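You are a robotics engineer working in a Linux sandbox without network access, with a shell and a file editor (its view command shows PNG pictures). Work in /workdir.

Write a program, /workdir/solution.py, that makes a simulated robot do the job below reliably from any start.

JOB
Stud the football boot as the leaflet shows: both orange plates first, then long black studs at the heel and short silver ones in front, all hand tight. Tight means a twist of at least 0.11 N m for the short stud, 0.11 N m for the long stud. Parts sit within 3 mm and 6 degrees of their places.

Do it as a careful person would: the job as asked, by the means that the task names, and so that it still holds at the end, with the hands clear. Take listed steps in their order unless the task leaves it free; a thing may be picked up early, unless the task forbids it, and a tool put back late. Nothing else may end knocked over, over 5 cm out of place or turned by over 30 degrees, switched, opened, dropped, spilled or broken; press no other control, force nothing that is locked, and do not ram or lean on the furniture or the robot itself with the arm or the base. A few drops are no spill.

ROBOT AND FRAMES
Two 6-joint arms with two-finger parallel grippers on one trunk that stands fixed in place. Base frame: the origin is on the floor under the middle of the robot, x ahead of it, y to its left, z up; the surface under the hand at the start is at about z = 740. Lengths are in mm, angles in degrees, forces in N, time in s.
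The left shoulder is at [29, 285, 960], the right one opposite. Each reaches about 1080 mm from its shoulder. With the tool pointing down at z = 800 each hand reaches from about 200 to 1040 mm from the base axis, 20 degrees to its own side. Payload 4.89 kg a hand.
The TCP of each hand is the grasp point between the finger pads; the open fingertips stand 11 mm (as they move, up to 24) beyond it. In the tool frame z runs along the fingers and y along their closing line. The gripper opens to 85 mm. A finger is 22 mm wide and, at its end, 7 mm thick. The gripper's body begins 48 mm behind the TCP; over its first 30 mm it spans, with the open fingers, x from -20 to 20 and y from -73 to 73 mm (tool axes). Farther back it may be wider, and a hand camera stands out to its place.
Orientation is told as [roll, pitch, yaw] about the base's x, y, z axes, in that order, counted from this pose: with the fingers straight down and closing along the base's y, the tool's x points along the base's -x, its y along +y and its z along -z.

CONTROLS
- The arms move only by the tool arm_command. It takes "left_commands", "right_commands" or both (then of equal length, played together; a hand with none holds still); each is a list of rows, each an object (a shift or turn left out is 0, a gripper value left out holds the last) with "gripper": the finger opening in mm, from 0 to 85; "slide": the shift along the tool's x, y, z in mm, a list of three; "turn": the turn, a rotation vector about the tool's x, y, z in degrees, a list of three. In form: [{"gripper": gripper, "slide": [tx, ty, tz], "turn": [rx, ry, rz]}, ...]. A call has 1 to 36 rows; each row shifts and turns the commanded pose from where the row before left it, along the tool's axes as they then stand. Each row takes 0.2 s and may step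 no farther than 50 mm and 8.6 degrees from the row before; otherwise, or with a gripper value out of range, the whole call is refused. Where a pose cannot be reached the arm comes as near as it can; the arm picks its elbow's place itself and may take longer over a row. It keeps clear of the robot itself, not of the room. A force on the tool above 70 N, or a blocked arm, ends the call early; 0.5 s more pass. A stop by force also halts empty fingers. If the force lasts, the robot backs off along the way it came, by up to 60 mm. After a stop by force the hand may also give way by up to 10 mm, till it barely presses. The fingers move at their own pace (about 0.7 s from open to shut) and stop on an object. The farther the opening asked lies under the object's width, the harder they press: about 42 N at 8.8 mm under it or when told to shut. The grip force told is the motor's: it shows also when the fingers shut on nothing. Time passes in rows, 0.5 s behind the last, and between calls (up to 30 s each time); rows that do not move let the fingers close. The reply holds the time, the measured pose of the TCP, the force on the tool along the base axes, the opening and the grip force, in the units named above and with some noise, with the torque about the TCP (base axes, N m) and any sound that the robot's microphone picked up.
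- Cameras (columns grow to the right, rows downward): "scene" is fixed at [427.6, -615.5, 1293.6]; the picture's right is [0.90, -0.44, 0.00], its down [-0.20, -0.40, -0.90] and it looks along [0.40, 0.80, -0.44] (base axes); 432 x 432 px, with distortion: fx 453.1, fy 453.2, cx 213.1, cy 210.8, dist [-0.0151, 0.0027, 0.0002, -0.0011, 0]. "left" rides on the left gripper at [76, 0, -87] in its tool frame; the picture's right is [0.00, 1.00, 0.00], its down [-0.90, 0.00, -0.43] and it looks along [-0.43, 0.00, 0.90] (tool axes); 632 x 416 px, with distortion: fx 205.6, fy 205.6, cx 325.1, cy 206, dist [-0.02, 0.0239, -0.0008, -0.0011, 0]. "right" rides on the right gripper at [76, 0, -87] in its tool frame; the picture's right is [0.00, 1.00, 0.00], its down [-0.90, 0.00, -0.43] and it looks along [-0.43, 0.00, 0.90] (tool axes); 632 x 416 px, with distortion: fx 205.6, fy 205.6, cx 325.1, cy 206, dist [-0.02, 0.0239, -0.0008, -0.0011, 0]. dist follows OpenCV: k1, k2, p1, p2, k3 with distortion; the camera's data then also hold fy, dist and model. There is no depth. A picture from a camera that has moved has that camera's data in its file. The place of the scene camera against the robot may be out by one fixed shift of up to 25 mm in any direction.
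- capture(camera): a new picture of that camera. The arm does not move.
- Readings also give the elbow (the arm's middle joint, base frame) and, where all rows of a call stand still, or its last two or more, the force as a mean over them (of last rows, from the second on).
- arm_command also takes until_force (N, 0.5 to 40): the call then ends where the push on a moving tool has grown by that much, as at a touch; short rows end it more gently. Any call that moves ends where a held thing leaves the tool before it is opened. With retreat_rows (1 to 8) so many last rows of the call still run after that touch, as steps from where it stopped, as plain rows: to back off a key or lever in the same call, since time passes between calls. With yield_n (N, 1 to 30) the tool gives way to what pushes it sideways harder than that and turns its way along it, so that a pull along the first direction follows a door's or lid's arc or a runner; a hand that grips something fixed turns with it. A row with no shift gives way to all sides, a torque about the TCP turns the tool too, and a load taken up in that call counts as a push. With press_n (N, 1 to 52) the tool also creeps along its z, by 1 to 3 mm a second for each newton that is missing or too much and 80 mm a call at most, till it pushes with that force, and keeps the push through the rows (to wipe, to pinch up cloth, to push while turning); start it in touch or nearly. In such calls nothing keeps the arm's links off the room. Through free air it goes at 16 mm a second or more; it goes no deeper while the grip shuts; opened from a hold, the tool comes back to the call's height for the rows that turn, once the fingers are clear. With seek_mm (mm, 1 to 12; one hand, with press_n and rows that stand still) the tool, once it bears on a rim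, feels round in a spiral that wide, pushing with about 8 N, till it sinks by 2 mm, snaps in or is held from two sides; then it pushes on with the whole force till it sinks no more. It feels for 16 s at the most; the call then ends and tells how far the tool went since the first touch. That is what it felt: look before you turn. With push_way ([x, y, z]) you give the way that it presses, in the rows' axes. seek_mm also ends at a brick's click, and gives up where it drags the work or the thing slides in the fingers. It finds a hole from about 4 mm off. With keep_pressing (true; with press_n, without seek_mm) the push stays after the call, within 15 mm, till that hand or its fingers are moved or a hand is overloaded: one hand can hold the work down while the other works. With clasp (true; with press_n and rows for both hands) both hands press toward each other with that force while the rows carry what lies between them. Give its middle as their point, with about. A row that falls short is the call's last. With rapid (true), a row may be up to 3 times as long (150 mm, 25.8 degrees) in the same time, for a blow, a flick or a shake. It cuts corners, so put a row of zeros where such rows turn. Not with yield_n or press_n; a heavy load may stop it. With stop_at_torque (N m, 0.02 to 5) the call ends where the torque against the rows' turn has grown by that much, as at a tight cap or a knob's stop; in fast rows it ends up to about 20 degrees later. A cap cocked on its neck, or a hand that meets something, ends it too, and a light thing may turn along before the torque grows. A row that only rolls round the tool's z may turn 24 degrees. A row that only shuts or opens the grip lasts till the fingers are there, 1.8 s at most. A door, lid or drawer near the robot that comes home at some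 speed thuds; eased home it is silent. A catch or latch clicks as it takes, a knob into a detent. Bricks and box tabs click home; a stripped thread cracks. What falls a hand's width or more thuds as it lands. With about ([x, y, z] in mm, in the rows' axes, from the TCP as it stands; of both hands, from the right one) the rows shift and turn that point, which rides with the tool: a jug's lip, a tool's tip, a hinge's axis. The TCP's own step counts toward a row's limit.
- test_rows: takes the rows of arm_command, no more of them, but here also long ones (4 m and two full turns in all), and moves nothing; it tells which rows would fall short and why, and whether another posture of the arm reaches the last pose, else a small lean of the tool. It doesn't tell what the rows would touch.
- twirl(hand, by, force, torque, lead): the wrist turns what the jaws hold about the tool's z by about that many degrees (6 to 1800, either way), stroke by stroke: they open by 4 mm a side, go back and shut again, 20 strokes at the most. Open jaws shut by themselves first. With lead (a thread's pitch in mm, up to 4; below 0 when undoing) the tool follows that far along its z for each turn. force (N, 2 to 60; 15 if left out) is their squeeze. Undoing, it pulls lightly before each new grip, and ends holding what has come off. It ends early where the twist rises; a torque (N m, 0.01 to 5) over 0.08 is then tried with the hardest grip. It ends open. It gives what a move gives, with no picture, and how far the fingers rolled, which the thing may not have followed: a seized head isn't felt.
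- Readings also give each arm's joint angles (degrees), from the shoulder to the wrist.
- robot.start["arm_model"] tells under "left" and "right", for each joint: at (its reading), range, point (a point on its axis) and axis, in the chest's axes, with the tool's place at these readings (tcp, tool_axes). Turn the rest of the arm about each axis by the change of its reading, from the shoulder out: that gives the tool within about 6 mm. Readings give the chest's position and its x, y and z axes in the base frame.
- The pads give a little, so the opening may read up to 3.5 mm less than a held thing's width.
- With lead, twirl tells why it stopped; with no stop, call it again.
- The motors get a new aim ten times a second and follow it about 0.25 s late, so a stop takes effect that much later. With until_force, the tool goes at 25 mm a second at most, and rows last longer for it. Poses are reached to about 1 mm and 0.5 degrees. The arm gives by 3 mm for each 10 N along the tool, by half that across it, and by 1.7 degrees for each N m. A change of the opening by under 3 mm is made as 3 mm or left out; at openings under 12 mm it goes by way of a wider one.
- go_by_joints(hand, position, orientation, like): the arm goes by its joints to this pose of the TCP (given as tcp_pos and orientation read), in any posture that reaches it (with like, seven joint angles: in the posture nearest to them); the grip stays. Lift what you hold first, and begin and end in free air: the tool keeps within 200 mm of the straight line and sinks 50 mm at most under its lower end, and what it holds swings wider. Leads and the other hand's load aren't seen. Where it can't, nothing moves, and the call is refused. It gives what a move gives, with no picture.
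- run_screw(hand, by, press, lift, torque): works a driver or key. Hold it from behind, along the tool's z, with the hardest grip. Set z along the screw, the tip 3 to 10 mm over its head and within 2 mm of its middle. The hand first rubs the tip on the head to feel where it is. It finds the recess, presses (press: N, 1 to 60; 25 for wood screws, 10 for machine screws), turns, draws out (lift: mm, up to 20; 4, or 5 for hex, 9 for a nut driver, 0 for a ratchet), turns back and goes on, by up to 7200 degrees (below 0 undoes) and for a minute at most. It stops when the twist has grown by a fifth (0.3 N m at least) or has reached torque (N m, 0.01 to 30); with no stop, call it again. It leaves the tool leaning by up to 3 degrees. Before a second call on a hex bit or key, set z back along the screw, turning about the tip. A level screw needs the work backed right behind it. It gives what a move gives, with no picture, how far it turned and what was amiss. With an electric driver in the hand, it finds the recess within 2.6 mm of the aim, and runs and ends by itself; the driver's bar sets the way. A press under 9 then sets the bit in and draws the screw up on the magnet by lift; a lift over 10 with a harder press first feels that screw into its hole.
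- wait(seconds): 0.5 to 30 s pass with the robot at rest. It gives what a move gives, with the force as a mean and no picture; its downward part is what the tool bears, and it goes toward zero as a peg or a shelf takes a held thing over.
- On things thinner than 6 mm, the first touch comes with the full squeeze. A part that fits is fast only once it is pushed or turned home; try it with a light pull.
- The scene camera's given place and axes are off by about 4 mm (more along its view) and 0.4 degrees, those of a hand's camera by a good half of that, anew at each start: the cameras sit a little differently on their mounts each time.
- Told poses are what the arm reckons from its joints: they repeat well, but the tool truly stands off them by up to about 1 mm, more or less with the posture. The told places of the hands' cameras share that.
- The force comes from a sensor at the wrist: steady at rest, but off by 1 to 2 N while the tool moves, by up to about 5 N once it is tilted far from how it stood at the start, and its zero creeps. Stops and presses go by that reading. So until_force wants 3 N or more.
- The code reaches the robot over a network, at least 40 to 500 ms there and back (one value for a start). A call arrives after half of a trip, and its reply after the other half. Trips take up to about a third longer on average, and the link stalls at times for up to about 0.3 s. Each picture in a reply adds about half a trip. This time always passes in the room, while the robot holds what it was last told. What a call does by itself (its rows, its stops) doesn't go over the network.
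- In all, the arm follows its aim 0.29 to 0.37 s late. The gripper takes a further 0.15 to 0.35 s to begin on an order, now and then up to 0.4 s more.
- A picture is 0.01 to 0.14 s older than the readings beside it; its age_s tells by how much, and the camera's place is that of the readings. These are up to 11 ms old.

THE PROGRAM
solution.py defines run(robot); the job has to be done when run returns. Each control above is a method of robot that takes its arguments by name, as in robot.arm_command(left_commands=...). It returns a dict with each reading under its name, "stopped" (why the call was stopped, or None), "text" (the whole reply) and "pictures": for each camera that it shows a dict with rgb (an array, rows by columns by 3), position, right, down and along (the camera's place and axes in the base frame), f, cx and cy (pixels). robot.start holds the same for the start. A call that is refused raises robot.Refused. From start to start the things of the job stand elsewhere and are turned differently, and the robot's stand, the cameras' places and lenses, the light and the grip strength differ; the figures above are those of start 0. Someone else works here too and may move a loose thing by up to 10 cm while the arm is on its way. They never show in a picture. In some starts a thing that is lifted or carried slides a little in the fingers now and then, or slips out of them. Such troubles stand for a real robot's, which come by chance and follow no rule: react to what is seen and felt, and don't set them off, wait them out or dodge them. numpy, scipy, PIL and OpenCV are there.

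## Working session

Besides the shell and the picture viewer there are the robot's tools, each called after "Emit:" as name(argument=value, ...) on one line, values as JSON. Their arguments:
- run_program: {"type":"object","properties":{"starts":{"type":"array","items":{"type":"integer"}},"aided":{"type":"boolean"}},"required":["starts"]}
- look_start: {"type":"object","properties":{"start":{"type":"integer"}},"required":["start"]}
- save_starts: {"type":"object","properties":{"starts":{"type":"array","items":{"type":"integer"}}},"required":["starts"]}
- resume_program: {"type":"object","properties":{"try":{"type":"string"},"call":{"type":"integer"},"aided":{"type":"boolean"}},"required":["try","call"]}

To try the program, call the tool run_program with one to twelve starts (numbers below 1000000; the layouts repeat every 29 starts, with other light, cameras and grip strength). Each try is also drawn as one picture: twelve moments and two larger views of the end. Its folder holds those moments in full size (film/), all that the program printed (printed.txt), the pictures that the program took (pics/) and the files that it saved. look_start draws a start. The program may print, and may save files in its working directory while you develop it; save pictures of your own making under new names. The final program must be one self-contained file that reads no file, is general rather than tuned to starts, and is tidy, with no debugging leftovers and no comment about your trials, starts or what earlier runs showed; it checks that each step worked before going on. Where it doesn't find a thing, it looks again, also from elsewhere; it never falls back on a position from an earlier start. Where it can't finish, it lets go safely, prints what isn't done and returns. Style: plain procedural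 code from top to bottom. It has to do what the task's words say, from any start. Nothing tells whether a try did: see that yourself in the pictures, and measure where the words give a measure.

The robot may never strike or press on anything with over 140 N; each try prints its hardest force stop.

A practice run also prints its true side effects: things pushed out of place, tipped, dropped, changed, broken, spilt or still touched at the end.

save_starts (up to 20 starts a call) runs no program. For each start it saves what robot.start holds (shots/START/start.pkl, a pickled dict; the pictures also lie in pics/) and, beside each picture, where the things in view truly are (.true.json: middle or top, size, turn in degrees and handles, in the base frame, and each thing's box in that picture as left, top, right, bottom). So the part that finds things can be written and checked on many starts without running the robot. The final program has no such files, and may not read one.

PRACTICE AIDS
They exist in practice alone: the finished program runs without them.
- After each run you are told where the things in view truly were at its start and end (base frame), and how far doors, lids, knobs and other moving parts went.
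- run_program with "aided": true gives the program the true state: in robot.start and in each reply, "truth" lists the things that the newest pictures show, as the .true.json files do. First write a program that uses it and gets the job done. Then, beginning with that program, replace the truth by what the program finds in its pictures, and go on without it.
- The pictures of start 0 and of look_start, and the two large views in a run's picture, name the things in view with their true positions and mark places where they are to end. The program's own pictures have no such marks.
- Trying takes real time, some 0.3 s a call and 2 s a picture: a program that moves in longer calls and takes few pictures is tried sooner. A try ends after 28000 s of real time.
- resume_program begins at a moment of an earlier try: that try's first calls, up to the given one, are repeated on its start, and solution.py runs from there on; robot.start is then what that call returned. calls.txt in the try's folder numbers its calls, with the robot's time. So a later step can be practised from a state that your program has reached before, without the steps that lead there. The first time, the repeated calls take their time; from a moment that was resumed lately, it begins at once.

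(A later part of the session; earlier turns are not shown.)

```bash
cd /workdir && ls && wc -l src/*.py && cat mk.sh && cat dev/x1.py && cat dev/log.py && cat dev/main.py
```

```text
dev
mk.sh
pics
runs
shots
solution.py
src
start0
v
   73 src/10_head.py
  356 src/20_motion.py
  171 src/30_vision.py
   59 src/35_plates_seen.py
  129 src/40_studs_seen.py
  138 src/50_search.py
  150 src/60_handling.py
   93 src/65_plates.py
  167 src/70_studs.py
   49 src/90_run.py
 1385 total
#!/bin/bash
cd /workdir; cat src/*.py dev/log.py dev/main.py > solution.py; python3 -c "import ast;ast.parse(open('solution.py').read())" && python3 -m pyflakes solution.py 2>/dev/null | head
def twist(hand):
    play(hand, [aim(hand)] * 4); return reading(hand, "ft_torque")[2]
_tighten = tighten
def tighten(number, kind):
    hand, arc = stroke_arc(number)
    stroke = arc[1:] if arc[0][4] else between(arc[0], arc[-1], 1, 23.5)
    travel(hand, [shifted(arc[0], 22 * UP)], STROKE_OPENING + 3)
    for k in range(14):
        arrive(hand, shifted(arc[0], 10 * UP)); feel(hand, -10 * UP, 6.0); play(hand, [0.0])
        stopped = play(hand, stroke, stop_at_torque=0.06)
        let_go(hand, STROKE_OPENING)
        back = [pose for pose in [arc[0], *stroke][::-1] if pose[3] > aim(hand)[3] - 4]
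        lifted = [shifted(pose, 10 * UP) for pose in back]
        play(hand, along([aim(hand), shifted(aim(hand), 10 * UP), lifted[0]], 10) + lifted[1:])
        if stopped: break
    arrive(hand, shifted(arc[0], 10 * UP)); feel(hand, -10 * UP, 6.0)
    log("   zeros", r1([twist(hand) for _ in range(6)], 3)); play(hand, [0.0]); T = []
    for pose in along(arc[:14], 1, 2.7):
        play(hand, [pose] * 3); T.append(reading(hand, "ft_torque")[2])
    log("   twists", r1(T, 3)); log("   hold", r1([twist(hand) for _ in range(4)], 3))
    look(hand); log("   tr", [t for t in STATE["robot"].truth if t["centre"][2] > 895 and "stud" in t["name"]])
    play(hand, [STROKE_OPENING]); log("   zeros", r1([twist(hand) for _ in range(3)], 3))
    r = STATE["robot"].twirl(hand=hand, by=60, force=60, torque=0.3); log(r["text"][:900])
    r = STATE["robot"].capture(camera=hand); log("   tr", [t for t in STATE["robot"].truth if t["centre"][2] > 895 and "stud" in t["name"]])
    raise Enough()


# ---- dev logging
import pickle, time
np.set_printoptions(precision=1, suppress=True, linewidth=200)
LOG = open("log.txt", "w")
def log(*a):
    print(*a, file=LOG); LOG.flush()
def r1(v, n=1): return np.round(np.array(v, float), n).tolist()
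LIMIT = 1500
class Enough(Exception): pass
class Logged:
    def __init__(self, robot):
        self.robot, self.start, self.Refused, self.n = robot, robot.start, robot.Refused, 0
    def capture(self, camera):
        r = self.robot.capture(camera=camera); self.n += 1
        self.truth = r.get("truth", [])
        rec = {"picture": r["pictures"][camera], "hand": camera, "truth": self.truth,
               "reply": {k: v for k, v in STATE["reply"].items() if k not in ("pictures", "text", "truth")},
               "now": {k: v for k, v in r.items() if k not in ("pictures", "text", "truth")},
               "state": {k: v for k, v in STATE.items() if k not in ("robot", "reply")}}
        pickle.dump(rec, open("v_%03d.pkl" % self.n, "wb"))
        cv2.imwrite("v_%03d.png" % self.n, rec["picture"]["rgb"][..., ::-1])
        log("#%d capture" % self.n, camera)
        hold = STATE.get("hold")
        if hold and self.truth:
            p = held_pose(hold)
            for t in self.truth:
                if hold["name"] in t["name"] and np.linalg.norm(np.array(t["centre"]) - p[:3]) < 30:
                    up = {"short": 5.5, "long": 8, "heel": 2.5, "forefoot": 8}[hold["name"]]
                    log("   truth-held", r1(t["centre"] - p[:3] - up * upright(*p[3:])), t.get("yaw"), t.get("tilt"), "expected lean", r1(p[4]))
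        return r
    def __getattr__(self, name):
        def call(**kw):
            if STATE["reply"]["t"] > LIMIT: raise Enough()
            r = getattr(self.robot, name)(**kw); self.n += 1
            for h in HANDS:
                if h + "_commands" in kw or kw.get("hand") == h:
                    log("#%d t%.1f %s n%d" % (self.n, r["t"], h[0], len(kw.get(h + "_commands", []))),
                        {k: v for k, v in kw.items() if "commands" not in k} or "", r1(r[h + "_tcp_pos"]), r1(r[h + "_orientation"]),
                        "F", r1(r[h + "_ft_force"]), "T", r1(r[h + "_ft_torque"], 3), "g", r[h + "_finger_gap"], r[h + "_grasp_force"],
                        ("STOP " + r["stopped"][:150]) if r["stopped"] else "")
            for l in r["text"].split("\n"):
                if any(w in l.lower() for w in ("sound", "heard", "click", "thud", "crack", "seek", "sank", "short")): log("    >>", l[:260])
            return r
        return call


_run = run
def run(robot):
    try:
        _run(Logged(robot))
    except Enough:
        print("dev time limit")
    log("END")
```

```bash
cd /workdir && cat src/10_head.py src/20_motion.py src/30_vision.py
```

```text
"""Stud a football boot: forefoot plate, heel plate, four short studs, two long studs.

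Lengths are in mm and angles in degrees, in the robot's base frame. A hand's pose is
[x, y, z, yaw, lean]: the TCP, the heading of the hand (its camera is behind it), and
how far the fingers point forward from straight down. The closing line is always level.
"""
import itertools

import cv2
import numpy as np
from scipy.ndimage import map_coordinates
from scipy.spatial.transform import Rotation

HANDS = ("left", "right")
UP = np.array([0.0, 0.0, 1.0])
DOWN_AXES = np.diag([-1.0, 1.0, -1.0])

# Heights of the table, of the stand's foot, of the tops of the wooden boards and of the sole.
TABLE, STAND, BOARD, SOLE = 740.0, 752.0, 760.0, 890.0
PLATE_THICKNESS = 5.0
MOUTH = SOLE + PLATE_THICKNESS
TRAVEL = 965.0
HOVER = 28.0

# The boot in its own frame: x toward the toe, from the middle of the forefoot sockets.
SOCKETS = np.array([[-144, -18], [-144, 22], [-29, -27], [-29, 27], [29, -26], [29, 20]], float)
# Bolts and the collar of the stand, which shine like studs.
BOLTS = np.array([[-160, -35], [-160, 35], [-20, -35], [-20, 35], [-124, -16]], float)
# Rows of x, the sole's two edges, and the height of the boot's lowest point.
BOOT_SHAPE = np.array([[-187, -6, 8, 812], [-180, -24, 24, 803], [-165, -38, 34, 800],
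                       [-140, -46, 37, 800], [-70, -45, 37, 800], [-35, -50, 44, 808],
                       [10, -52, 52, 820], [40, -46, 51, 829], [65, -32, 42, 838],
                       [80, -16, 28, 852], [88, 0, 10, 864]], float)

# Places round the boot from which the table is searched.
LOOKOUTS = np.array([[170, -60], [-310, -60], [-60, -190], [200, 60], [-280, 60], [330, -130]], float)

# The plates: outline and holes, place on the boot as x, y and yaw, the turns that leave them
# looking the same, and the height on them that the fingertips stay above.
PLATES = {
    "forefoot": {"outline": np.array([[-45, -31.8], [-36.3, -40.5], [32.5, -38.8], [45, -26.5],
                                      [45, 24.5], [35, 34.8], [-36.3, 42.8], [-45, 34]]),
                 "holes": SOCKETS[2:] + [0, 1.5], "place": [0, -1.5, 0], "alike": [0], "ledge": 5.8},
    "heel": {"outline": np.array([[-33, -12], [-18.5, -22], [18.5, -22], [33, -12],
                                  [33, 12], [18.5, 22], [-18.5, 22], [-33, 12]]),
             "holes": np.array([[-20, 0], [20, 0]], float), "place": [-144, 2, 90], "alike": [0, 180], "ledge": 0.0}}

# How wide each part is where it is gripped, and how far the fingers open for it.
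WIDTH = {"forefoot": 10.0, "heel": 44.0, "short": 18.0, "long": 18.0}
OPENING = {"forefoot": 32.0, "heel": 62.0, "short": 32.0, "long": 32.0}

# The studs: which go where, their length above the flange's underside, and the ways they
# can rest, as tilts: standing, leaning on the flange, lying, and head down.
STUD_ORDER = [(2, "short"), (3, "short"), (4, "short"), (5, "short"), (0, "long"), (1, "long")]
STUD_LENGTH = {"short": 15.0, "long": 20.0}
THREAD_LENGTH = 4.0
STANDING, LEANING, LYING, HEAD_DOWN = 0.0, 29.0, 98.0, 180.0
SNUG, TIGHT = 0.10, 0.14
STROKE_OPENING = 23.5

# Sideways offsets to try when a part does not go home at once.
NUDGES = np.array([[0, 0], [1, 0], [-1, 0], [0, 1], [0, -1], [1, 1], [-1, -1], [1, -1], [-1, 1]], float)

# Size and enlargement of the patch of a picture in which a stud is measured.
PATCH, ZOOM = 360, 3

STATE = {}


class Trouble(Exception):
    """A step did not go as planned; the message says how."""


# ---------------------------------------------------------------- geometry

def unit(v):
    return v / np.linalg.norm(v, axis=-1, keepdims=True)


def heading(angle):
    """Level unit vector(s) at this angle from the base's x."""
    angle = np.radians(angle)
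    return np.stack([np.cos(angle), np.sin(angle), 0 * angle], -1)


def bearing(v):
    return np.degrees(np.arctan2(v[1], v[0]))


def wrap(angle, middle=0.0):
    return (angle - middle + 180.0) % 360.0 - 180.0 + middle


def upright(yaw, lean):
    """Unit vector(s) that point up from a thing with this yaw and lean."""
    lean = np.radians(lean)[..., None]
    return np.cos(lean) * UP - np.sin(lean) * heading(yaw)


def placed(points, poses):
    """Points of a thing's own frame in the base frame, for one pose of the thing or many."""
    poses = np.asarray(poses, float)[..., None, :]
    yaw, lean = poses[..., 3], poses[..., 4]
    return (poses[..., :3] + points[:, :1] * upright(yaw, lean - 90)
            + points[:, 1:2] * heading(yaw + 90) + points[:, 2:] * upright(yaw, lean))


def at_height(points, z):
    return np.column_stack([points, np.full(len(points), z)])


def circle(radius, count):
    return radius * heading(np.arange(count) * 360.0 / count)


def axes_of(pose):
    return Rotation.from_euler("yz", [-pose[4], pose[3]], degrees=True).as_matrix() @ DOWN_AXES


def shifted(pose, shift):
    return np.concatenate([pose[:3] + shift, pose[3:]])


def holding(point, yaw, lean, offset):
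    """The hand's pose at which a point with this offset in the tool frame lies here."""
    pose = np.append(point, [yaw, lean])
    return shifted(pose, -axes_of(pose) @ offset)


def flipped(pose):
    """The pose turned by half a turn about its own upright."""
    return pose * [1, 1, 1, 1, -1] + [0, 0, 0, 180, 0]


def distance(a, b):
    """Level distance of two places."""
    return np.hypot(a[0] - b[0], a[1] - b[1])


def climb(score, start, steps, reach=1, halvings=5):
    """Maximise a score that takes many rows of parameters, on ever finer grids."""
    best, steps = np.array(start, float), np.array(steps, float)
    while halvings:
        grid = itertools.product(*[range(-reach, reach + 1) if step else [0] for step in steps])
        tried = best + np.array(list(grid)) * steps
        scores, reach = score(tried), 1
        if scores.max() > scores[len(scores) // 2] + 1e-4:
            best = tried[scores.argmax()]
        else:
            steps, halvings = steps / 2, halvings - 1
    return best, scores.max()


# ---------------------------------------------------------------- the arms

def arm_sizes(start, hand):
    """Shoulder, side offset and link lengths of an arm, from the robot's own model."""
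    model = start["arm_model"][hand]
    point, across = np.array(model["point"]), np.array(model["axis"][1])
    links = np.diff(point[[1, 3, 4]], axis=0)
    links -= np.outer(links @ across, across)
    return {"shoulder": point[0] + start["chest position"],
            "offset": (point[6] - point[0]) @ across,
            "length": np.linalg.norm(links, axis=1).sum(),
            "wrist": np.linalg.norm(point[6] - point[5] - ((point[6] - point[5]) @ model["axis"][6])
                                    * np.array(model["axis"][6])),
            "hand": abs((model["tcp"] - point[5]) @ model["axis"][6])}


def posture(hand, pose):
    """Stretch left in the arm, roll of the last joint, the arm's heading, and its wrist joints."""
    arm, axes = STATE["arms"][hand], axes_of(pose)
    wrist = pose[:3] - arm["hand"] * axes[:, 2]
    away = (wrist - arm["shoulder"])[:2]
    ahead = bearing(away) - np.degrees(np.arcsin(arm["offset"] / max(np.hypot(*away), 200.0)))
    side = heading(ahead + 90)
    outward = unit(np.cross(axes[:, 2], side))
    inner = wrist - arm["wrist"] * outward
    span = inner - arm["shoulder"]
    roll = np.degrees(np.arctan2(-axes[:, 1] @ outward, -axes[:, 0] @ outward))
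    return {"slack": arm["length"] - np.hypot(span @ heading(ahead), span[2]),
            "roll": wrap(roll, pose[3] - ahead), "ahead": ahead,
            "joints": np.array([wrist, inner, inner - arm["offset"] * side])}


def ahead_at(hand, point):
    """The yaw at which the hand points along its arm, above this point."""
    return posture(hand, np.array([point[0], point[1], TRAVEL, 0, 0]))["ahead"]


def reachable(hand, pose, slack=8.0):
    found = posture(hand, pose)
    return found["slack"] >= slack and abs(found["roll"]) <= 168


def within_reach(hand, pose):
    """The pose, drawn in toward the shoulder as far as the arm's length asks."""
    for _ in range(4):
        found = posture(hand, pose)
        pose = shifted(pose, -max(0.0, 7.0 - found["slack"]) * heading(found["ahead"]))
    return pose


# ---------------------------------------------------------------- moving

def reading(hand, name):
    return np.array(STATE["reply"][hand + "_" + name], float)


def measured_axes(hand):
    return Rotation.from_euler("xyz", reading(hand, "orientation"), degrees=True).as_matrix() @ DOWN_AXES


def aim(hand):
    return STATE["aim"][hand].copy()


def measured_pose(hand):
    axes, place = measured_axes(hand), reading(hand, "tcp_pos")
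    yaw = wrap(bearing(axes[:, 1]) - 90, ahead_at(hand, place))
    return np.append(place, [yaw, np.degrees(np.arctan2(axes[:, 2] @ heading(yaw), -axes[2, 2]))])


def take_measured_as_aim(hand):
    STATE["aim"][hand], STATE["aim_axes"][hand] = measured_pose(hand), measured_axes(hand)


def off_aim(hand):
    """How far the hand is from its aim: the shift in mm, or twice the turn in degrees."""
    turn = Rotation.from_matrix(STATE["aim_axes"][hand].T @ measured_axes(hand)).magnitude()
    return max(np.linalg.norm(reading(hand, "tcp_pos") - aim(hand)[:3]), 2 * np.degrees(turn))


def between(start, end, step, turn):
    """Evenly spaced poses from after start to end."""
    count = max(np.linalg.norm(end[:3] - start[:3]) / step, np.hypot(*(end - start)[3:]) / turn, 1)
    return list(np.linspace(start, end, int(np.ceil(count)) + 1)[1:])


def along(poses, step=45.0, turn=8.0):
    return [pose for start, end in zip(poses, poses[1:]) for pose in between(start, end, step, turn)]


def play(hand, steps, **options):
    """Run steps that are poses or finger openings. Returns why a call was stopped, if one was."""
    for first in range(0, len(steps), 36):
        poses, axes, rows = [aim(hand)], STATE["aim_axes"][hand], []
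        for step in steps[first:first + 36]:
            if np.ndim(step) == 0:
                rows.append({"gripper": float(step)})
                continue
            turn = Rotation.from_matrix(axes.T @ axes_of(step)).as_rotvec(degrees=True)
            rows.append({"slide": ((step[:3] - poses[-1][:3]) @ axes).round(4).tolist(), "turn": turn.round(4).tolist()})
            poses, axes = poses + [step], axes_of(step)
        try:
            STATE["reply"] = STATE["robot"].arm_command(**{hand + "_commands": rows}, **options)
        except STATE["robot"].Refused as refusal:
            raise Trouble("the robot refused a move (%s)" % refusal) from None
        STATE["aim"][hand], STATE["aim_axes"][hand] = poses[-1], axes
        stopped = STATE["reply"]["stopped"]
        if stopped and len(poses) > 1:
            passed = np.array(along(poses, 0.2, 0.2))
            pose = passed[np.linalg.norm(passed - measured_pose(hand), axis=1).argmin()]
            STATE["aim"][hand], STATE["aim_axes"][hand] = pose, axes_of(pose)
        if off_aim(hand) > 7:
            take_measured_as_aim(hand)
            stopped = stopped or "the arm fell short"
        if aim(hand)[2] > TRAVEL - 2:
            STATE["way_out"][hand] = []
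        if stopped:
            return stopped
    return None


def move(hand, *poses, step=45.0, opening=None, **options):
    """Go through free air in straight lines, and come to rest at the last pose."""
    if off_aim(hand) > 1.5:
        take_measured_as_aim(hand)
    first = [] if opening is None else [opening]
    stopped = play(hand, first + along([aim(hand), *poses], step) + [poses[-1]], **options)
    if stopped:
        raise Trouble(stopped)


def arrive(hand, pose):
    """Go a short way to a pose, and correct what the arm missed."""
    move(hand, pose, step=15)
    miss = pose[:3] - reading(hand, "tcp_pos")
    if np.hypot(*miss[:2]) > 0.8:
        play(hand, [shifted(pose, 0.8 * miss)] * 2)
        STATE["aim"][hand] = pose


def feel(hand, shift, force=4.0):
    """Move slowly by this shift; True if something was touched on the way."""
    return bool(play(hand, along([aim(hand), shifted(aim(hand), shift)], 2.0), until_force=force))


def aloft(hand, pose):
    """The pose at a height at which the hand clears everything on the table."""
    return within_reach(hand, shifted(pose, max(0.0, TRAVEL - pose[2]) * UP))


def travel(hand, way, opening=None):
    """Leave by the way the hand came, cross over and come down along this way."""
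    make_way_for(hand)
    rise(hand, aloft(hand, way[0]), opening=opening)
    STATE["way_out"][hand] = way[::-1]
    move(hand, *way, step=30)


def rise(hand, *poses, opening=None):
    way = [aim(hand)] + [pose for pose in STATE["way_out"][hand] if pose[2] > aim(hand)[2] + 2]
    way.append(aloft(hand, way[-1]))
    move(hand, *along(way, 25), *[within_reach(hand, pose) for pose in along([way[-1], *poses], 40, 7.9)])
    if opening is not None and abs(reading(hand, "finger_gap") - opening) > 3:
        play(hand, [opening])


def rest_pose(hand):
    return np.append(STATE["arms"][hand]["shoulder"] * [1, 0.95, 1] + [440, 0, 120], [0, 0])


def park(hand):
    if np.linalg.norm(aim(hand) - rest_pose(hand)) > 20:
        rise(hand, rest_pose(hand))


def make_way_for(hand):
    park(HANDS[hand == "left"])


# ---------------------------------------------------------------- keeping clear

def fingertip(opening):
    """How far the fingertips stand beyond the TCP; they swing on links 57 mm long."""
    return np.sqrt(57.15 ** 2 - (opening / 2 - 5.5) ** 2) - 32.85


def hand_boxes(opening):
    """Boxes (low and high corner) round the hand's half with y > 0, in the tool frame."""
    y, tip = opening / 2, fingertip(opening)
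    return np.array([[[-11, y, tip - 38], [11, y + 7, tip]],
                     [[-9, y, tip - 45], [9, y + 12.5, tip - 7]],
                     [[-14, y, tip - 62], [14, y + 34, tip - 42]],
                     [[-20, y - 4, tip - 78], [20, min(y + 45, 73), tip - 62]],
                     [[-20, 0, -88], [20, min(y + 53, 73), -48]],
                     [[-36, 0, -290], [36, 22, -98]],
                     [[-22, 0, -290], [22, 40, -88]],
                     [[-31, 0, -290], [31, 31, -98]],
                     [[-56, 0, -123], [-28, 16, -83]],
                     [[64, 0, -118], [90, 22, -82]],
                     [[40, 0, -125], [101, 22, -98]]], float)


def box_corners(boxes):
    return np.stack([boxes[:, pick, [0, 1, 2]] for pick in itertools.product((0, 1), repeat=3)], 1)


def clearance(hand, pose, opening, cloud):
    """Distance of the hand and wrist from the table and from a cloud of points.
    The fingers, whose place is known best, are allowed 5 mm closer than the rest."""
    axes, boxes = axes_of(pose), hand_boxes(opening)
    credit = np.where(np.arange(len(boxes)) < 2, 5.0, 0.0)
    local = (cloud - pose[:3]) @ axes
    local[:, 1] = np.abs(local[:, 1])
    local = local[(np.abs(local[:, 0]) < 130) & (local[:, 1] < 105) & (local[:, 2] < 55)]
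    outside = np.maximum(np.maximum(boxes[:, :1] - local, local - boxes[:, 1:]), 0)
    to_cloud = np.linalg.norm(outside, axis=2).min(1, initial=99.0)
    to_table = (box_corners(boxes) @ axes[2]).min(1) + pose[2] - TABLE
    inside = np.where(to_cloud > 0, 1.0, 0.0)
    joints = posture(hand, pose)["joints"]
    to_wrist = min(np.linalg.norm(cloud - joints[:, None], axis=2).min(), joints[:, 2].min() - TABLE) - 72
    return min((np.minimum(to_cloud, to_table) + credit * inside).min(), to_wrist)


def on_boot(points):
    return placed(np.array(points, float), STATE["boot"])


def boot_points():
    """Points on the boot's surface, in its own frame."""
    points = []
    for x in np.arange(BOOT_SHAPE[0, 0], BOOT_SHAPE[-1, 0] + 1, 5.5):
        near, far, low = (np.interp(x, BOOT_SHAPE[:, 0], BOOT_SHAPE[:, k]) for k in (1, 2, 3))
        for angle in np.radians(np.arange(0, 181, 12)):
            points.append([x, (near + far + (far - near) * np.cos(angle)) / 2,
                           SOLE - 15 - (SOLE - 15 - low) * np.sqrt(abs(np.sin(angle)))])
        points += [[x, y, SOLE] for y in np.linspace(near, far, 9)]
    return points


def stud_cloud(place, length=20.0):
    return place + np.vstack([circle(9.5, 12) + UP, circle(8.7, 12) + 9 * UP, circle(6.5, 8) + length * UP])


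def fixed_cloud():
    """Points on the boot with what has been fitted to it, on its stand, and on the leaflet behind it."""
    points = boot_points()
    points += [[x, y, STAND] for x in range(-172, 3, 12) for y in range(-52, 53, 13)]
    points += [p + [-105, 0, z] for p in circle(26, 12) for z in range(755, 805, 12)]
    points += [[x, 170 + 0.8 * rise, TABLE + rise] for x in range(-270, 200, 20) for rise in range(0, 280, 20)]
    for name, plate in PLATES.items():
        if name in STATE["done"]:
            x, y, yaw = plate["place"]
            points += list(placed(plate_edges(name)[0], [x, y, MOUTH, yaw, 0]))
    if "forefoot" in STATE["done"]:
        points += [[x, y, MOUTH + z] for x in np.linspace(-13, 13, 7) for y in (-6.5, 3.5) for z in (3, 7, 11)]
    for number, kind in STUD_ORDER:
        if number in STATE["done"]:
            points += list(stud_cloud(np.append(SOCKETS[number], MOUTH), STUD_LENGTH[kind]))
    return on_boot(points)


def is_clear(hand, pose, opening, cloud):
    return reachable(hand, pose) and clearance(hand, pose, opening, cloud) >= 5.5


def way_in(hand, pose, opening, cloud):
    """Poses from aloft down to a little before this pose along which the hand stays clear, or None."""
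    if not is_clear(hand, pose, opening, cloud):
        return None
    forward = axes_of(pose)[:, 2]
    for back in (0, 50, 110, 180) if pose[4] else (0,):
        entry = within_reach(hand, shifted(pose, -(HOVER + back) * forward))
        way = [aloft(hand, entry), entry, within_reach(hand, shifted(pose, -HOVER * forward))]
        if all(clearance(hand, passed, opening, cloud) >= 5.5 for passed in along(way + [pose], 14)):
            return way
    return None
# ---------------------------------------------------------------- pictures

def as_view(picture, hand):
    """A hand camera's picture with its corrected place, and the hand's pose."""
    axes = measured_axes(hand)
    return {"rgb": picture["rgb"].astype(np.float32) + 4,
            "position": reading(hand, "tcp_pos") + axes @ STATE["mount"][hand],
            "axes": np.array([picture["right"], picture["down"], picture["along"]]),
            "focal": np.array([picture["f"], picture.get("fy", picture["f"])]),
            "centre": np.array([picture["cx"], picture["cy"]]),
            "dist": np.array(picture.get("dist", np.zeros(5)), float),
            "hand": hand, "tcp": reading(hand, "tcp_pos"), "tool": axes,
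            "opening": float(reading(hand, "finger_gap"))}


def look(hand):
    return as_view(STATE["robot"].capture(camera=hand)["pictures"][hand], hand)


def project(view, points):
    local = (points - view["position"]) @ view["axes"].T
    depth = np.maximum(local[..., 2], 5.0)
    x, y = np.clip(local[..., 0] / depth, -2.5, 2.5), np.clip(local[..., 1] / depth, -2.5, 2.5)
    k1, k2, p1, p2, k3 = view["dist"]
    r = x * x + y * y
    radial = 1 + r * (k1 + r * (k2 + r * k3))
    return np.stack([x * radial + 2 * p1 * x * y + p2 * (r + 2 * x * x),
                     y * radial + p1 * (r + 2 * y * y) + 2 * p2 * x * y], -1) * view["focal"] + view["centre"]


def on_level(view, pixels, z):
    """Where the rays of these pixels meet the height z."""
    matrix = np.vstack([np.column_stack([np.diag(view["focal"]), view["centre"]]), [0, 0, 1]])
    flat = cv2.undistortPoints(np.array(pixels, float).reshape(-1, 1, 2), matrix, view["dist"])[:, 0]
    rays = at_height(flat, 1.0) @ view["axes"]
    return view["position"] + rays * ((z - view["position"][2]) / np.minimum(rays[:, 2:], -0.05))


def sample(image, pixels):
    if image.ndim == 3:
        return np.stack([sample(image[..., k], pixels) for k in range(image.shape[2])], -1)
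    return map_coordinates(image, [pixels[..., 1], pixels[..., 0]], order=1, cval=0.0)


def blur(image, sigma):
    return cv2.GaussianBlur(image, (0, 0), sigma)


def cover(view, mask, points):
    """Clear the mask where the convex hull of the points shows."""
    cv2.fillConvexPoly(mask, cv2.convexHull(project(view, points).round().astype(np.int32)), 0)


def past_hand(view):
    """1 where the camera sees past its own hand."""
    mask = np.ones(view["rgb"].shape[:2], np.float32)
    for corners in box_corners(hand_boxes(view["opening"])[:5]):
        for side in (1, -1):
            cover(view, mask, view["tcp"] + (corners * [1, side, 1]) @ view["tool"].T)
    return cv2.erode(mask, np.ones((3, 3), np.uint8))


def past_boot(view):
    """1 where the camera sees past its own hand and the boot."""
    mask = past_hand(view)
    cover(view, mask, on_boot(boot_points()))
    return cv2.erode(mask, np.ones((5, 5), np.uint8))


def from_above(view, image, z, step):
    """The image laid out on the boot's surroundings at this height, and the points of its cells."""
    across, along_boot = np.meshgrid(np.arange(-300, 166, step), np.arange(-560, 500, step))
    points = on_boot(np.column_stack([along_boot.ravel(), across.ravel(), np.full(across.size, z)]))
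    points = points.reshape(*across.shape, 3)
    pixels = project(view, points).astype(np.float32)
    return cv2.remap(image, pixels[..., 0], pixels[..., 1], cv2.INTER_LINEAR), points


def tints(view):
    """How much redder than green, and greener than blue, each pixel is."""
    logs = np.log(blur(view["rgb"], 0.6) + 4)
    return logs[..., 0] - logs[..., 1], logs[..., 1] - logs[..., 2]


def calibrate_camera(hand, picture):
    """Find where the camera sits on the hand, from the pale rims of the open fingers."""
    STATE["mount"][hand] = (picture["position"] - reading(hand, "tcp_pos")) @ measured_axes(hand)
    view = as_view(picture, hand)
    inner, outer = view["opening"] / 2 + 1.7, view["opening"] / 2 + 6.9
    back, front = fingertip(view["opening"]) - 37.2, fingertip(view["opening"]) - 2.7
    edges = [(y, z, out, 0) for z in np.linspace(back + 3, front - 4, 10) for y, out in ((inner, -0.6), (outer, 0.6))]
    edges += [(y, back, 0, -0.6) for y in np.linspace(inner + 1, outer - 1, 6)]
    edges += [(y, front, 0, 1.0) for y in np.linspace(inner + 1, outer - 1, 3)]
    points = np.array([[11, side * y, z] for y, z, _, _ in edges for side in (1, -1)])
    normals = np.array([[0, side * dy, dz] for _, _, dy, dz in edges for side in (1, -1)])
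    light = np.sqrt(blur(view["rgb"].mean(2), 0.6))

    def score(shifts):
        pale, dark = (sample(light, project(view, view["tcp"] + (p - shifts[:, None]) @ view["tool"].T))
                      for p in (points - normals, points + normals))
        return np.clip(pale - dark, -1, 1.5).mean(1)

    shift, quality = climb(score, [0, 0, 0], [1, 1, 1], reach=9)
    STATE["mount"][hand] += shift
    return quality > 0.6


# ---------------------------------------------------------------- finding the boot

def brass_spots(view):
    """Pixel centres of small yellow spots on a pale ground."""
    rgb = view["rgb"]
    yellow = blur(np.log(rgb[..., 1] / rgb[..., 2]), 0.7)
    ground = cv2.medianBlur(np.clip(rgb, 1, 255).astype(np.uint8), 41).astype(np.float32)
    extra = yellow - np.log(ground[..., 1] / ground[..., 2])
    pale = (ground.min(2) > 0.6 * ground.max(2)) & (ground.min(2) > 70)
    mask = cv2.morphologyEx(((extra > 0.3) & pale).astype(np.uint8), cv2.MORPH_CLOSE, np.ones((3, 3), np.uint8))
    outlines = cv2.findContours(mask, cv2.RETR_EXTERNAL, cv2.CHAIN_APPROX_NONE)[0]
    moments = [cv2.moments(cv2.convexHull(outline)) for outline in outlines]
    return np.array([[m["m10"] / m["m00"], m["m01"] / m["m00"]] for m in moments if 4 < m["m00"] < 900]).reshape(-1, 2)


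def match_pattern(pattern, spots, tolerance):
    """The frame [x, y, 0, yaw] that lays the most points of a flat pattern on spots, and their number."""
    frames = []
    for i, j in itertools.permutations(range(len(spots)), 2):
        for a, b in itertools.combinations(range(len(pattern)), 2):
            seen, known = spots[j, :2] - spots[i, :2], pattern[b] - pattern[a]
            if abs(np.hypot(*seen) - np.hypot(*known)) < tolerance:
                yaw = wrap(bearing(seen) - bearing(known))
                middle = placed(at_height((pattern[[a]] + pattern[[b]]) / 2, 0), [0, 0, 0, yaw, 0])[0]
                frames.append(np.append((spots[i, :2] + spots[j, :2]) / 2 - middle[:2], [0, yaw, 0]))
    if not frames:
        return None, 0
    misses = np.linalg.norm(placed(at_height(pattern, 0), frames)[:, :, None, :2] - spots[:, :2], axis=3).min(2)
    best = np.minimum(misses / tolerance, 1).sum(1).argmin()
    return frames[best], int((misses[best] < tolerance).sum())


def fit_sockets(views, boot):
    """Refine the boot's pose on the outlines of its bare brass sockets, as seen from several sides.
    Also gives what is left of the error in the camera's place, which turns with the hand,
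    and how well the sockets show."""
    rim = circle(1.0, 20)
    middles = at_height(SOCKETS, SOLE + PLATE_THICKNESS / 2)
    blues = [np.log(blur(view["rgb"][..., 2], 0.7)) for view in views]
    shown = [sample(past_hand(view), project(view, placed(middles, boot)[:, None] + 9 * rim)).min(1) for view in views]

    def score(rows):
        total = -0.002 * (rows[:, 5:] ** 2).sum(1)
        for view, blue, weight in zip(views, blues, shown):
            centres = (placed(middles, rows[:, :5]) - (rows[:, 5:] @ view["tool"].T[:2])[:, None])[:, :, None]
            slant = (centres - view["position"]) * [1, 1, 0] / (view["position"][2] - centres[..., 2:])
            outline = centres + 5.3 * rim + 1.6 * slant * np.tanh(4 * (slant * rim).sum(-1, keepdims=True))
            inside, outside = project(view, outline - 0.9 * rim), project(view, outline + 0.9 * rim)
            total += np.tanh(sample(blue, outside) - sample(blue, inside)).mean(2) @ weight / max(np.sum(shown), 6)
        return total

    row = climb(score, np.append(boot, [0, 0]), [1.2, 1.2, 0, 0.6, 0, 0, 0], reach=4, halvings=2)[0]
    row, quality = climb(score, row, [0.5, 0.5, 0.5, 0.25, 0, 0.5, 0.5], halvings=3)
    log("   boot", r1(row, 2), r1(quality, 2), r1(np.sum(shown, 0)))
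    return row[:5] * [1, 1, 0, 1, 0], row[5:], quality


def boot_in(view):
    """The boot's pose, if a view shows its pattern of sockets."""
    pixels = brass_spots(view)
    spots = on_level(view, pixels, SOLE + 3) if len(pixels) else np.zeros((0, 3))
    spots = spots[(spots[:, 0] > 400) & (np.hypot(spots[:, 0], spots[:, 1]) < 1150)]
    pose, count = match_pattern(SOCKETS, spots[:60], 5.0)
    return pose if count >= 5 else None
```

```bash
cd /workdir && cat src/35_plates_seen.py src/40_studs_seen.py src/50_search.py
```

```text
# ---------------------------------------------------------------- seeing plates
# A plate's pose is that of the middle of its underside.

def plate_edges(name):
    """Points along a plate's outline and holes, and normals that point away from its material."""
    outline, ring = at_height(PLATES[name]["outline"], 0), circle(1.0, 16)
    points = [np.append(hole, 0) + 6.1 * ring for hole in PLATES[name]["holes"]]
    normals = [-ring] * len(points)
    for start, end in zip(outline, np.roll(outline, -1, 0)):
        count = int(np.linalg.norm(end - start) / 3)
        points.append(np.linspace(start, end, count + 2)[1:-1])
        normals.append(np.tile(np.cross(unit(end - start), UP), (count, 1)))
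    return np.vstack(points), np.vstack(normals)


def fit_plate(views, name, pose, steps):
    """Refine a plate's pose on its edges; also gives how well the views confirm them."""
    points, normals = plate_edges(name)
    tops = points + PLATE_THICKNESS * UP
    reds = [(view["rgb"][..., 0] - view["rgb"][..., 1]) / blur(view["rgb"][..., 0] + 20, 12) for view in views]

    def score(poses, width):
        low, high, outward = placed(points, poses), placed(tops, poses), placed(normals, poses * [0, 0, 0, 1, 1])
        total, count = 0, 10
        for view, red, weight in zip(views, blurred, weights):
            edges = np.where(((view["position"] - low) * outward).sum(-1, keepdims=True) < 0, high, low)
            pixels = project(view, edges)
            across = width * unit(project(view, edges + 0.1 * outward) - pixels + 1e-9)
            total = total + (sample(red, pixels - across) - sample(red, pixels + across)) @ weight
            count += weight.sum()
        return total / count

    for width, scale, reach, halvings in ((3.0, 1.0, 2, 2), (1.2, 0.25, 1, 3)):
        blurred = [blur(red, width / 2) for red in reds]
        weights = [sample(past_hand(view), project(view, placed(tops, pose))) for view in views]
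        pose, quality = climb(lambda poses: score(poses, width), pose, scale * np.array(steps), reach, halvings)
    return pose, quality


def plate_spots(view, name):
    """For each level, the pose in which the plate's shape best fits the orange in a view; the best comes first."""
    step, spots = 2.0, []
    orange = np.clip((tints(view)[0] - 0.34) / 0.22, 0, 1)
    for level in (BOARD, TABLE, SOLE):
        visible = past_hand(view) if level == SOLE else past_boot(view)
        image, points = from_above(view, orange * visible, level + PLATE_THICKNESS, step)
        fits = []
        for yaw in range(0, 360 // len(PLATES[name]["alike"]), 10):
            outline = placed(at_height(PLATES[name]["outline"], 0), [0, 0, 0, yaw, 0])[:, 1::-1] / step + 34
            inside = cv2.fillConvexPoly(np.zeros((69, 69), np.float32), outline.round().astype(np.int32), 1)
            outside = cv2.dilate(inside, np.ones((3, 3), np.uint8), iterations=4) - inside
            inside -= cv2.erode(inside, np.ones((3, 3), np.uint8), iterations=4)
            match = cv2.filter2D(image, -1, inside / inside.sum() - outside / outside.sum())
            place = points[np.unravel_index(match.argmax(), match.shape)]
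            fits.append((match.max(), np.append(place[:2], [level, STATE["boot"][3] + yaw, 0])))
        spots.append(max(fits, key=lambda fit: fit[0]))
    return [pose for match, pose in sorted(spots, key=lambda spot: -spot[0]) if match > 0.55]
# ---------------------------------------------------------------- finding studs
# A stud's pose is that of a hand whose fingers point along its thread, with the TCP
# in the middle of its flange's underside.

def stud_middle(kind, pose):
    return pose[:3] + STUD_LENGTH[kind] / 2 * upright(*pose[3:])


def stud_edges(kind, axes, toward):
    """Edges of studs with these axes, seen from one direction: their points about the
    stud's middle, their normals and their lengths."""
    length = STUD_LENGTH[kind]
    heights, radii = np.array([0.2, 9.5, length - 0.9]) - length / 2, np.array([9.8, 8.7, 6.5])
    across = unit(np.cross(toward, [0.6, 0.8, 0.01]))
    ring = circle(1.0, 24) @ np.array([across, np.cross(toward, across), toward])
    axes = axes[:, None]
    slope = (ring * axes).sum(-1, keepdims=True)
    radial = ring - slope * axes
    widest = (heights * slope + radii * np.linalg.norm(radial, axis=-1, keepdims=True)).argmax(-1)[..., None]
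    radial = unit(radial + 1e-6 * across)
    facing = axes @ toward
    face = np.where(facing > 0, 2, 0)[..., None]
    outline = heights[widest] * axes + radii[widest] * radial
    rim = heights[face] * axes + radii[face] * radial
    stub = (heights[0] - 2.8) * axes + 2.6 * ring
    points, normals, lengths = [], [], []
    for corners, weight in ((outline, 1.0), (rim, 0.5 * (widest != face)[..., 0] * (abs(facing) > 0.2)),
                            (stub, 1.0 * (facing < 0.15))):
        chord = np.roll(corners, -1, 1) - corners
        for share in (0.17, 0.5, 0.83) if corners is outline else (0.5,):
            points.append(corners + share * chord)
            normals.append(np.broadcast_to(unit(ring + np.roll(ring, -1, 0)), corners.shape))
            lengths.append(weight * np.linalg.norm(np.cross(chord, toward), axis=-1) / (3 if corners is outline else 1))
    return np.hstack(points), np.hstack(normals), np.hstack(lengths)


def edge_maps(view, centre):
    """A patch round a point, enlarged: how much each pixel is an edge, for 12 directions."""
    corner = project(view, centre) - PATCH / 2 / ZOOM
    warp = np.column_stack([ZOOM * np.eye(2), -ZOOM * corner])
    logs = np.log(cv2.warpAffine(view["rgb"], warp, (PATCH, PATCH), flags=cv2.INTER_CUBIC,
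                                 borderMode=cv2.BORDER_REPLICATE).clip(4) + 8)
    down, right = np.gradient(blur(logs, 0.55 * ZOOM) * ZOOM, axis=(0, 1))
    down, right = (rise + 1.5 * (rise - rise.mean(2, keepdims=True)) for rise in (down, right))
    rises = np.array([np.linalg.norm(right * c + down * s, axis=2) for c, s, _ in circle(1.0, 24)[:12].astype(np.float32)])
    strength = np.tanh(rises / (0.1 + 3 * np.median(rises[0])))
    visible = cv2.warpAffine(past_hand(view), warp, (PATCH, PATCH))
    return corner, (strength - 0.5 * np.roll(strength, 6, 0) - 0.2) * visible


def stud_scores(view, maps, kind, axes, middles):
    """The length of edge that the view confirms, for each axis and each place of the middle."""
    corner, strength = maps
    centre = middles.mean(0)
    points, normals, lengths = stud_edges(kind, axes, unit(view["position"] - centre))
    pixels = project(view, centre + points)
    outward = project(view, centre + points + 0.1 * normals) - pixels
    directions = np.round(np.arctan2(outward[..., 1], outward[..., 0]) * 12 / np.pi).astype(int) % 12
    shifts = (project(view, middles) - project(view, centre))[:, None]
    scores = []
    for edge, direction, length in zip(pixels - corner, directions, lengths):
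        at = np.clip(np.round((edge + shifts) * ZOOM).astype(int), 0, PATCH - 1)
        scores.append(strength[direction, at[..., 1], at[..., 0]] @ length)
    return np.array(scores)


def lattice(reach, step, rise=0.0):
    level, upright = np.arange(-reach, reach + 1e-6, step), np.arange(-rise, rise + 1e-6, step)
    return np.array(list(itertools.product(level, level, upright)))


def fit_stud(views, kind, middle, tilts, reach, rise, yaws=np.arange(0, 360, 15.0)):
    """For each tilt, the stud's best pose near this middle and its score; the best comes first."""
    maps = [edge_maps(view, middle) for view in views]
    fits = []
    for tilt in tilts:
        place, turns = middle, yaws if tilt % 180 else yaws[:1]
        for shifts in (lattice(reach, min(1.5, reach / 3), rise), lattice(1.5, 0.5, min(rise, 1.5)),
                       lattice(0.4, 0.2, min(rise, 0.4))):
            axes = upright(turns, np.full(len(turns), tilt))
            scores = sum(stud_scores(view, found, kind, axes, place + shifts) for view, found in zip(views, maps))
            turn, shift = np.unravel_index(scores.argmax(), scores.shape)
            place, yaw = place + shifts[shift], turns[turn]
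            turns = yaw + np.arange(-12, 13, 3.0) if len(turns) > 1 else turns
        fits.append((scores.max() / len(views), np.append(place - STUD_LENGTH[kind] / 2 * axes[turn], [yaw, tilt])))
    return sorted(fits, key=lambda fit: -fit[0])


def stud_kind(views, middle):
    """Silver studs are short and black ones long."""
    around = middle + lattice(4.5, 1.5, 0.0)
    pale = [np.percentile(sample(view["rgb"][..., 2], project(view, around)), 65) for view in views]
    return "short" if np.mean(pale) > 72 else "long"


def stud_spots(view, level):
    """Small pale or dark things on the table or on the sole: how well a stud fits them, their kind and their middle."""
    step, on_sole = 1.5, level > BOARD
    visible = past_hand(view) - past_boot(view) if on_sole else past_boot(view)
    layers, points = from_above(view, np.dstack([blur(view["rgb"], 0.5), visible]), level + 8, step)
    logs = np.log(layers[..., :3] + 6)
    wide, narrow = (cv2.getStructuringElement(cv2.MORPH_ELLIPSE, (size, size)) for size in (23, 5))
    wood = blur((logs[..., 0] - logs[..., 2] > 0.4).astype(np.float32), 14) > 0.45
    allowed = cv2.erode(layers[..., 3], narrow, iterations=2) > 0.5
    fitted = SOCKETS[list(STATE["turned"])] if on_sole else BOLTS
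    spots = []
    for contrast in (cv2.morphologyEx(logs[..., 2], cv2.MORPH_TOPHAT, wide),
                     cv2.morphologyEx(logs.max(2), cv2.MORPH_BLACKHAT, wide)):
        contrast = blur(cv2.morphologyEx(contrast, cv2.MORPH_OPEN, narrow), 2.5)
        peaks = (contrast == cv2.dilate(contrast, wide)) & (contrast > (0.15 if on_sole else 0.3)) & allowed
        for row, column in np.argwhere(peaks):
            height = level + 8 if on_sole or wood[row, column] else TABLE + 10
            middle = on_level(view, project(view, points[row, column]), height)[0]
            before_leaflet = (middle - STATE["boot"][:3]) @ heading(STATE["boot"][3] + 90) < 163
            if before_leaflet and all(distance(middle, place) > 11 + 4 * on_sole for place in on_boot(at_height(fitted, 0))):
                kind = stud_kind([view], middle)
                score = fit_stud([view], kind, middle, (STANDING, LYING), 6, 0, np.arange(0, 360, 30.0))[0][0]
                spots.append((score, kind, middle))
    return sorted([spot for spot in spots if spot[0] > 21], key=lambda spot: -spot[0])


def is_wood(views, points):
    """Whether the points look like wood or a plate in all of the views that show them."""
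    seen, warm = np.zeros(len(points), bool), np.ones(len(points), bool)
    for view in views:
        pixels = project(view, points)
        shown = sample(past_boot(view), pixels) > 0.5
        seen, warm = seen | shown, warm & (~shown | (sample(sum(tints(view)), pixels) > 0.42))
    return seen & warm


# ---------------------------------------------------------------- searching

def look_from(hand, pose):
    travel(hand, [within_reach(hand, pose)], 85)
    return look(hand)


def find_boot():
    for hand, y, z in (("left", 200, 1080), ("right", -100, 1080), ("left", 380, 1060), ("right", 60, 1040),
                       ("left", 60, 1040), ("right", -300, 1060)):
        boot = boot_in(look_from(hand, np.array([700, y, z, 0, 15.0])))
        if boot is not None:
            STATE["boot"] = boot
            for hand in HANDS:
                measure_boot(hand)
            return True
    raise Trouble("no picture shows the boot's sockets")


def measure_boot(hand):
    """Measure the boot as this hand sees it."""
    middle = on_boot([[-57, 0, 945]])[0]
    views = [look_from(hand, np.append(middle + 35 * heading(yaw), [yaw, 0]))
             for yaw in ahead_at(hand, middle) + np.array([135, 45, -45, -135])]
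    boot, camera_shift, quality = fit_sockets(views, STATE["boot"])
    if quality < 0.2:
        raise Trouble("its sockets do not show from near by")
    STATE["boot"] = STATE["boots"][hand] = boot
    STATE["mount"][hand][:2] += camera_shift


def overviews(near):
    """Pictures of the table from one lookout after another, the nearest to this point first."""
    places = on_boot(at_height(LOOKOUTS, 1000))
    choices = itertools.product(range(len(places)), (0, 150, -150))
    for index, turn in sorted(choices, key=lambda choice: distance(places[choice[0]], near) + abs(choice[1])):
        hand = "left" if LOOKOUTS[index, 0] < -100 else "right"
        STATE["overview"] = look_from(hand, np.append(places[index], [ahead_at(hand, places[index]) + turn, 0]))
        yield STATE["overview"]


def find_plate(name):
    """A plate's pose, wherever it lies."""
    for view in overviews(STATE["last_seen"][name]):
        for rough in plate_spots(view, name):
            pose, quality = fit_plate([view], name, rough, [2, 2, 3, 3, 0])
            log("   plate", name, r1(rough), r1(pose), r1(quality, 2))
            levels = np.array([TABLE, BOARD, SOLE, MOUTH])
            level = levels[np.abs(levels - pose[2]).argmin()]
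            if quality > 0.12 and TABLE - 6 < pose[2] < MOUTH + 12:
                if abs(pose[2] - level) < 5:
                    pose = fit_plate([view], name, shifted(pose, (level - pose[2]) * UP), [2, 2, 0, 2, 0])[0]
                STATE["last_seen"][name] = pose[:3]
                return pose
    raise Trouble("no picture shows the %s plate" % name)


def in_sight(eye, point, cloud):
    ray = unit(eye - point)
    depth = (cloud - point) @ ray
    aside = np.linalg.norm(cloud - point - depth[:, None] * ray, axis=1)
    return not ((depth > 12) & (depth < np.linalg.norm(eye - point)) & (aside < np.minimum(depth / 3, 14))).any()


def close_views(hand, point, cloud):
    """Two pictures of a point from near by and from directions well apart."""
    views, ahead = [], ahead_at(hand, point)
    for back, lean, turn in itertools.product((60, 95, 150, 240), (0, -15, 15, 30, -35),
                                              (0, 60, -60, 105, -105, 150, -150)):
        pose = holding(point, ahead + turn, lean, np.array([0, 0, back]))
        eye = pose[:3] + axes_of(pose) @ STATE["mount"][hand]
        apart = all(unit(eye - point) @ unit(view["position"] - point) < 0.85 for view in views)
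        way = apart and in_sight(eye, point, cloud) and way_in(hand, pose, 50, cloud)
        if way:
            travel(hand, way + [pose], 50)
            views.append(look(hand))
        if len(views) == 2:
            break
    return views


def rest_height(kind, tilt):
    """How high the middle of a resting stud's flange is above the ground."""
    return {STANDING: THREAD_LENGTH, LEANING: 4.7, LYING: 9.7, HEAD_DOWN: STUD_LENGTH[kind]}[tilt]


def surroundings(views, place):
    """Points on everything near a place that a hand could run into."""
    boards = np.append(place[:2], BOARD) + lattice(110, 2.0)
    wood = cv2.morphologyEx(is_wood(views, boards).reshape(111, 111).astype(np.uint8), cv2.MORPH_OPEN, np.ones((3, 3)))
    wood = cv2.dilate(wood, cv2.getStructuringElement(cv2.MORPH_ELLIPSE, (5, 5)))
    inner = cv2.erode(wood, np.ones((3, 3)))
    inner[::3, ::3] = 0
    studs = [stud_cloud(middle - 8 * UP) for middle in STATE["studs"] if distance(middle, place) > 16]
    return np.vstack([fixed_cloud(), boards[(wood > inner).ravel()], *studs])


def inspect_stud(overview, kind, middle):
    """From close views: the stud's pose, the height of the ground under it and what surrounds it."""
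    STATE["studs"] = [other for other in STATE["studs"] if distance(other, middle) > 10]
    views = close_views(overview["hand"], middle, surroundings([overview], middle))
    if not views:
        return None
    heights = (SOLE + 12,) if middle[2] > SOLE else (TABLE + 11, BOARD + 9)
    fits = [fit for z in heights for fit in fit_stud(views, kind, on_level(overview, project(overview, middle), z)[0],
                                                     (STANDING, LEANING, LYING, HEAD_DOWN), 9, 7.5)]
    score, stud = max(fits, key=lambda fit: fit[0])
    log("   stud", kind, r1(middle), r1(stud), [(int(p[4]), round(float(s), 1)) for s, p in fits], len(views))
    if score < 24 or stud_kind(views, stud_middle(kind, stud)) != kind:
        return None
    height = rest_height(kind, stud[4])
    rests = [(ground, ground + height) for ground in (TABLE, STAND, BOARD, SOLE, MOUTH)]
    if stud[4] == STANDING:
        rests = [(BOARD, BOARD)] + [rest for rest in rests if rest[0] != STAND or stud[2] < BOARD - 3]
    ground, z = min(rests, key=lambda rest: abs(rest[1] - stud[2]))
    if abs(z - stud[2]) > 4 and stud[2] > TABLE + height:
        ground, z = stud[2] - height, stud[2]
    middle = stud_middle(kind, shifted(stud, (z - stud[2]) * UP))
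    stud = fit_stud(views, kind, middle, stud[4:], 4.5, 0, stud[3] + np.arange(-10, 11, 10))[0][1]
    return stud, ground, surroundings(views + [overview], stud)


def find_stud(kind):
    """The first loose stud of this kind that close views confirm."""
    for view in overviews(STATE["last_seen"][kind]):
        spots = stud_spots(view, BOARD) + stud_spots(view, SOLE)
        log("   spots", [(round(float(s)), k[0], r1(m, 0)) for s, k, m in spots])
        for _, seen_kind, middle in spots:
            if seen_kind == kind and all(np.linalg.norm(middle - place) > 12 for place in STATE["no_stud"]):
                STATE["studs"] = [other for score, _, other in spots if score > 27]
                found = inspect_stud(view, kind, middle)
                if found:
                    return found
                STATE["no_stud"].append(middle)
    STATE["no_stud"] = []
    raise Trouble("no picture shows a loose %s stud" % kind)
```

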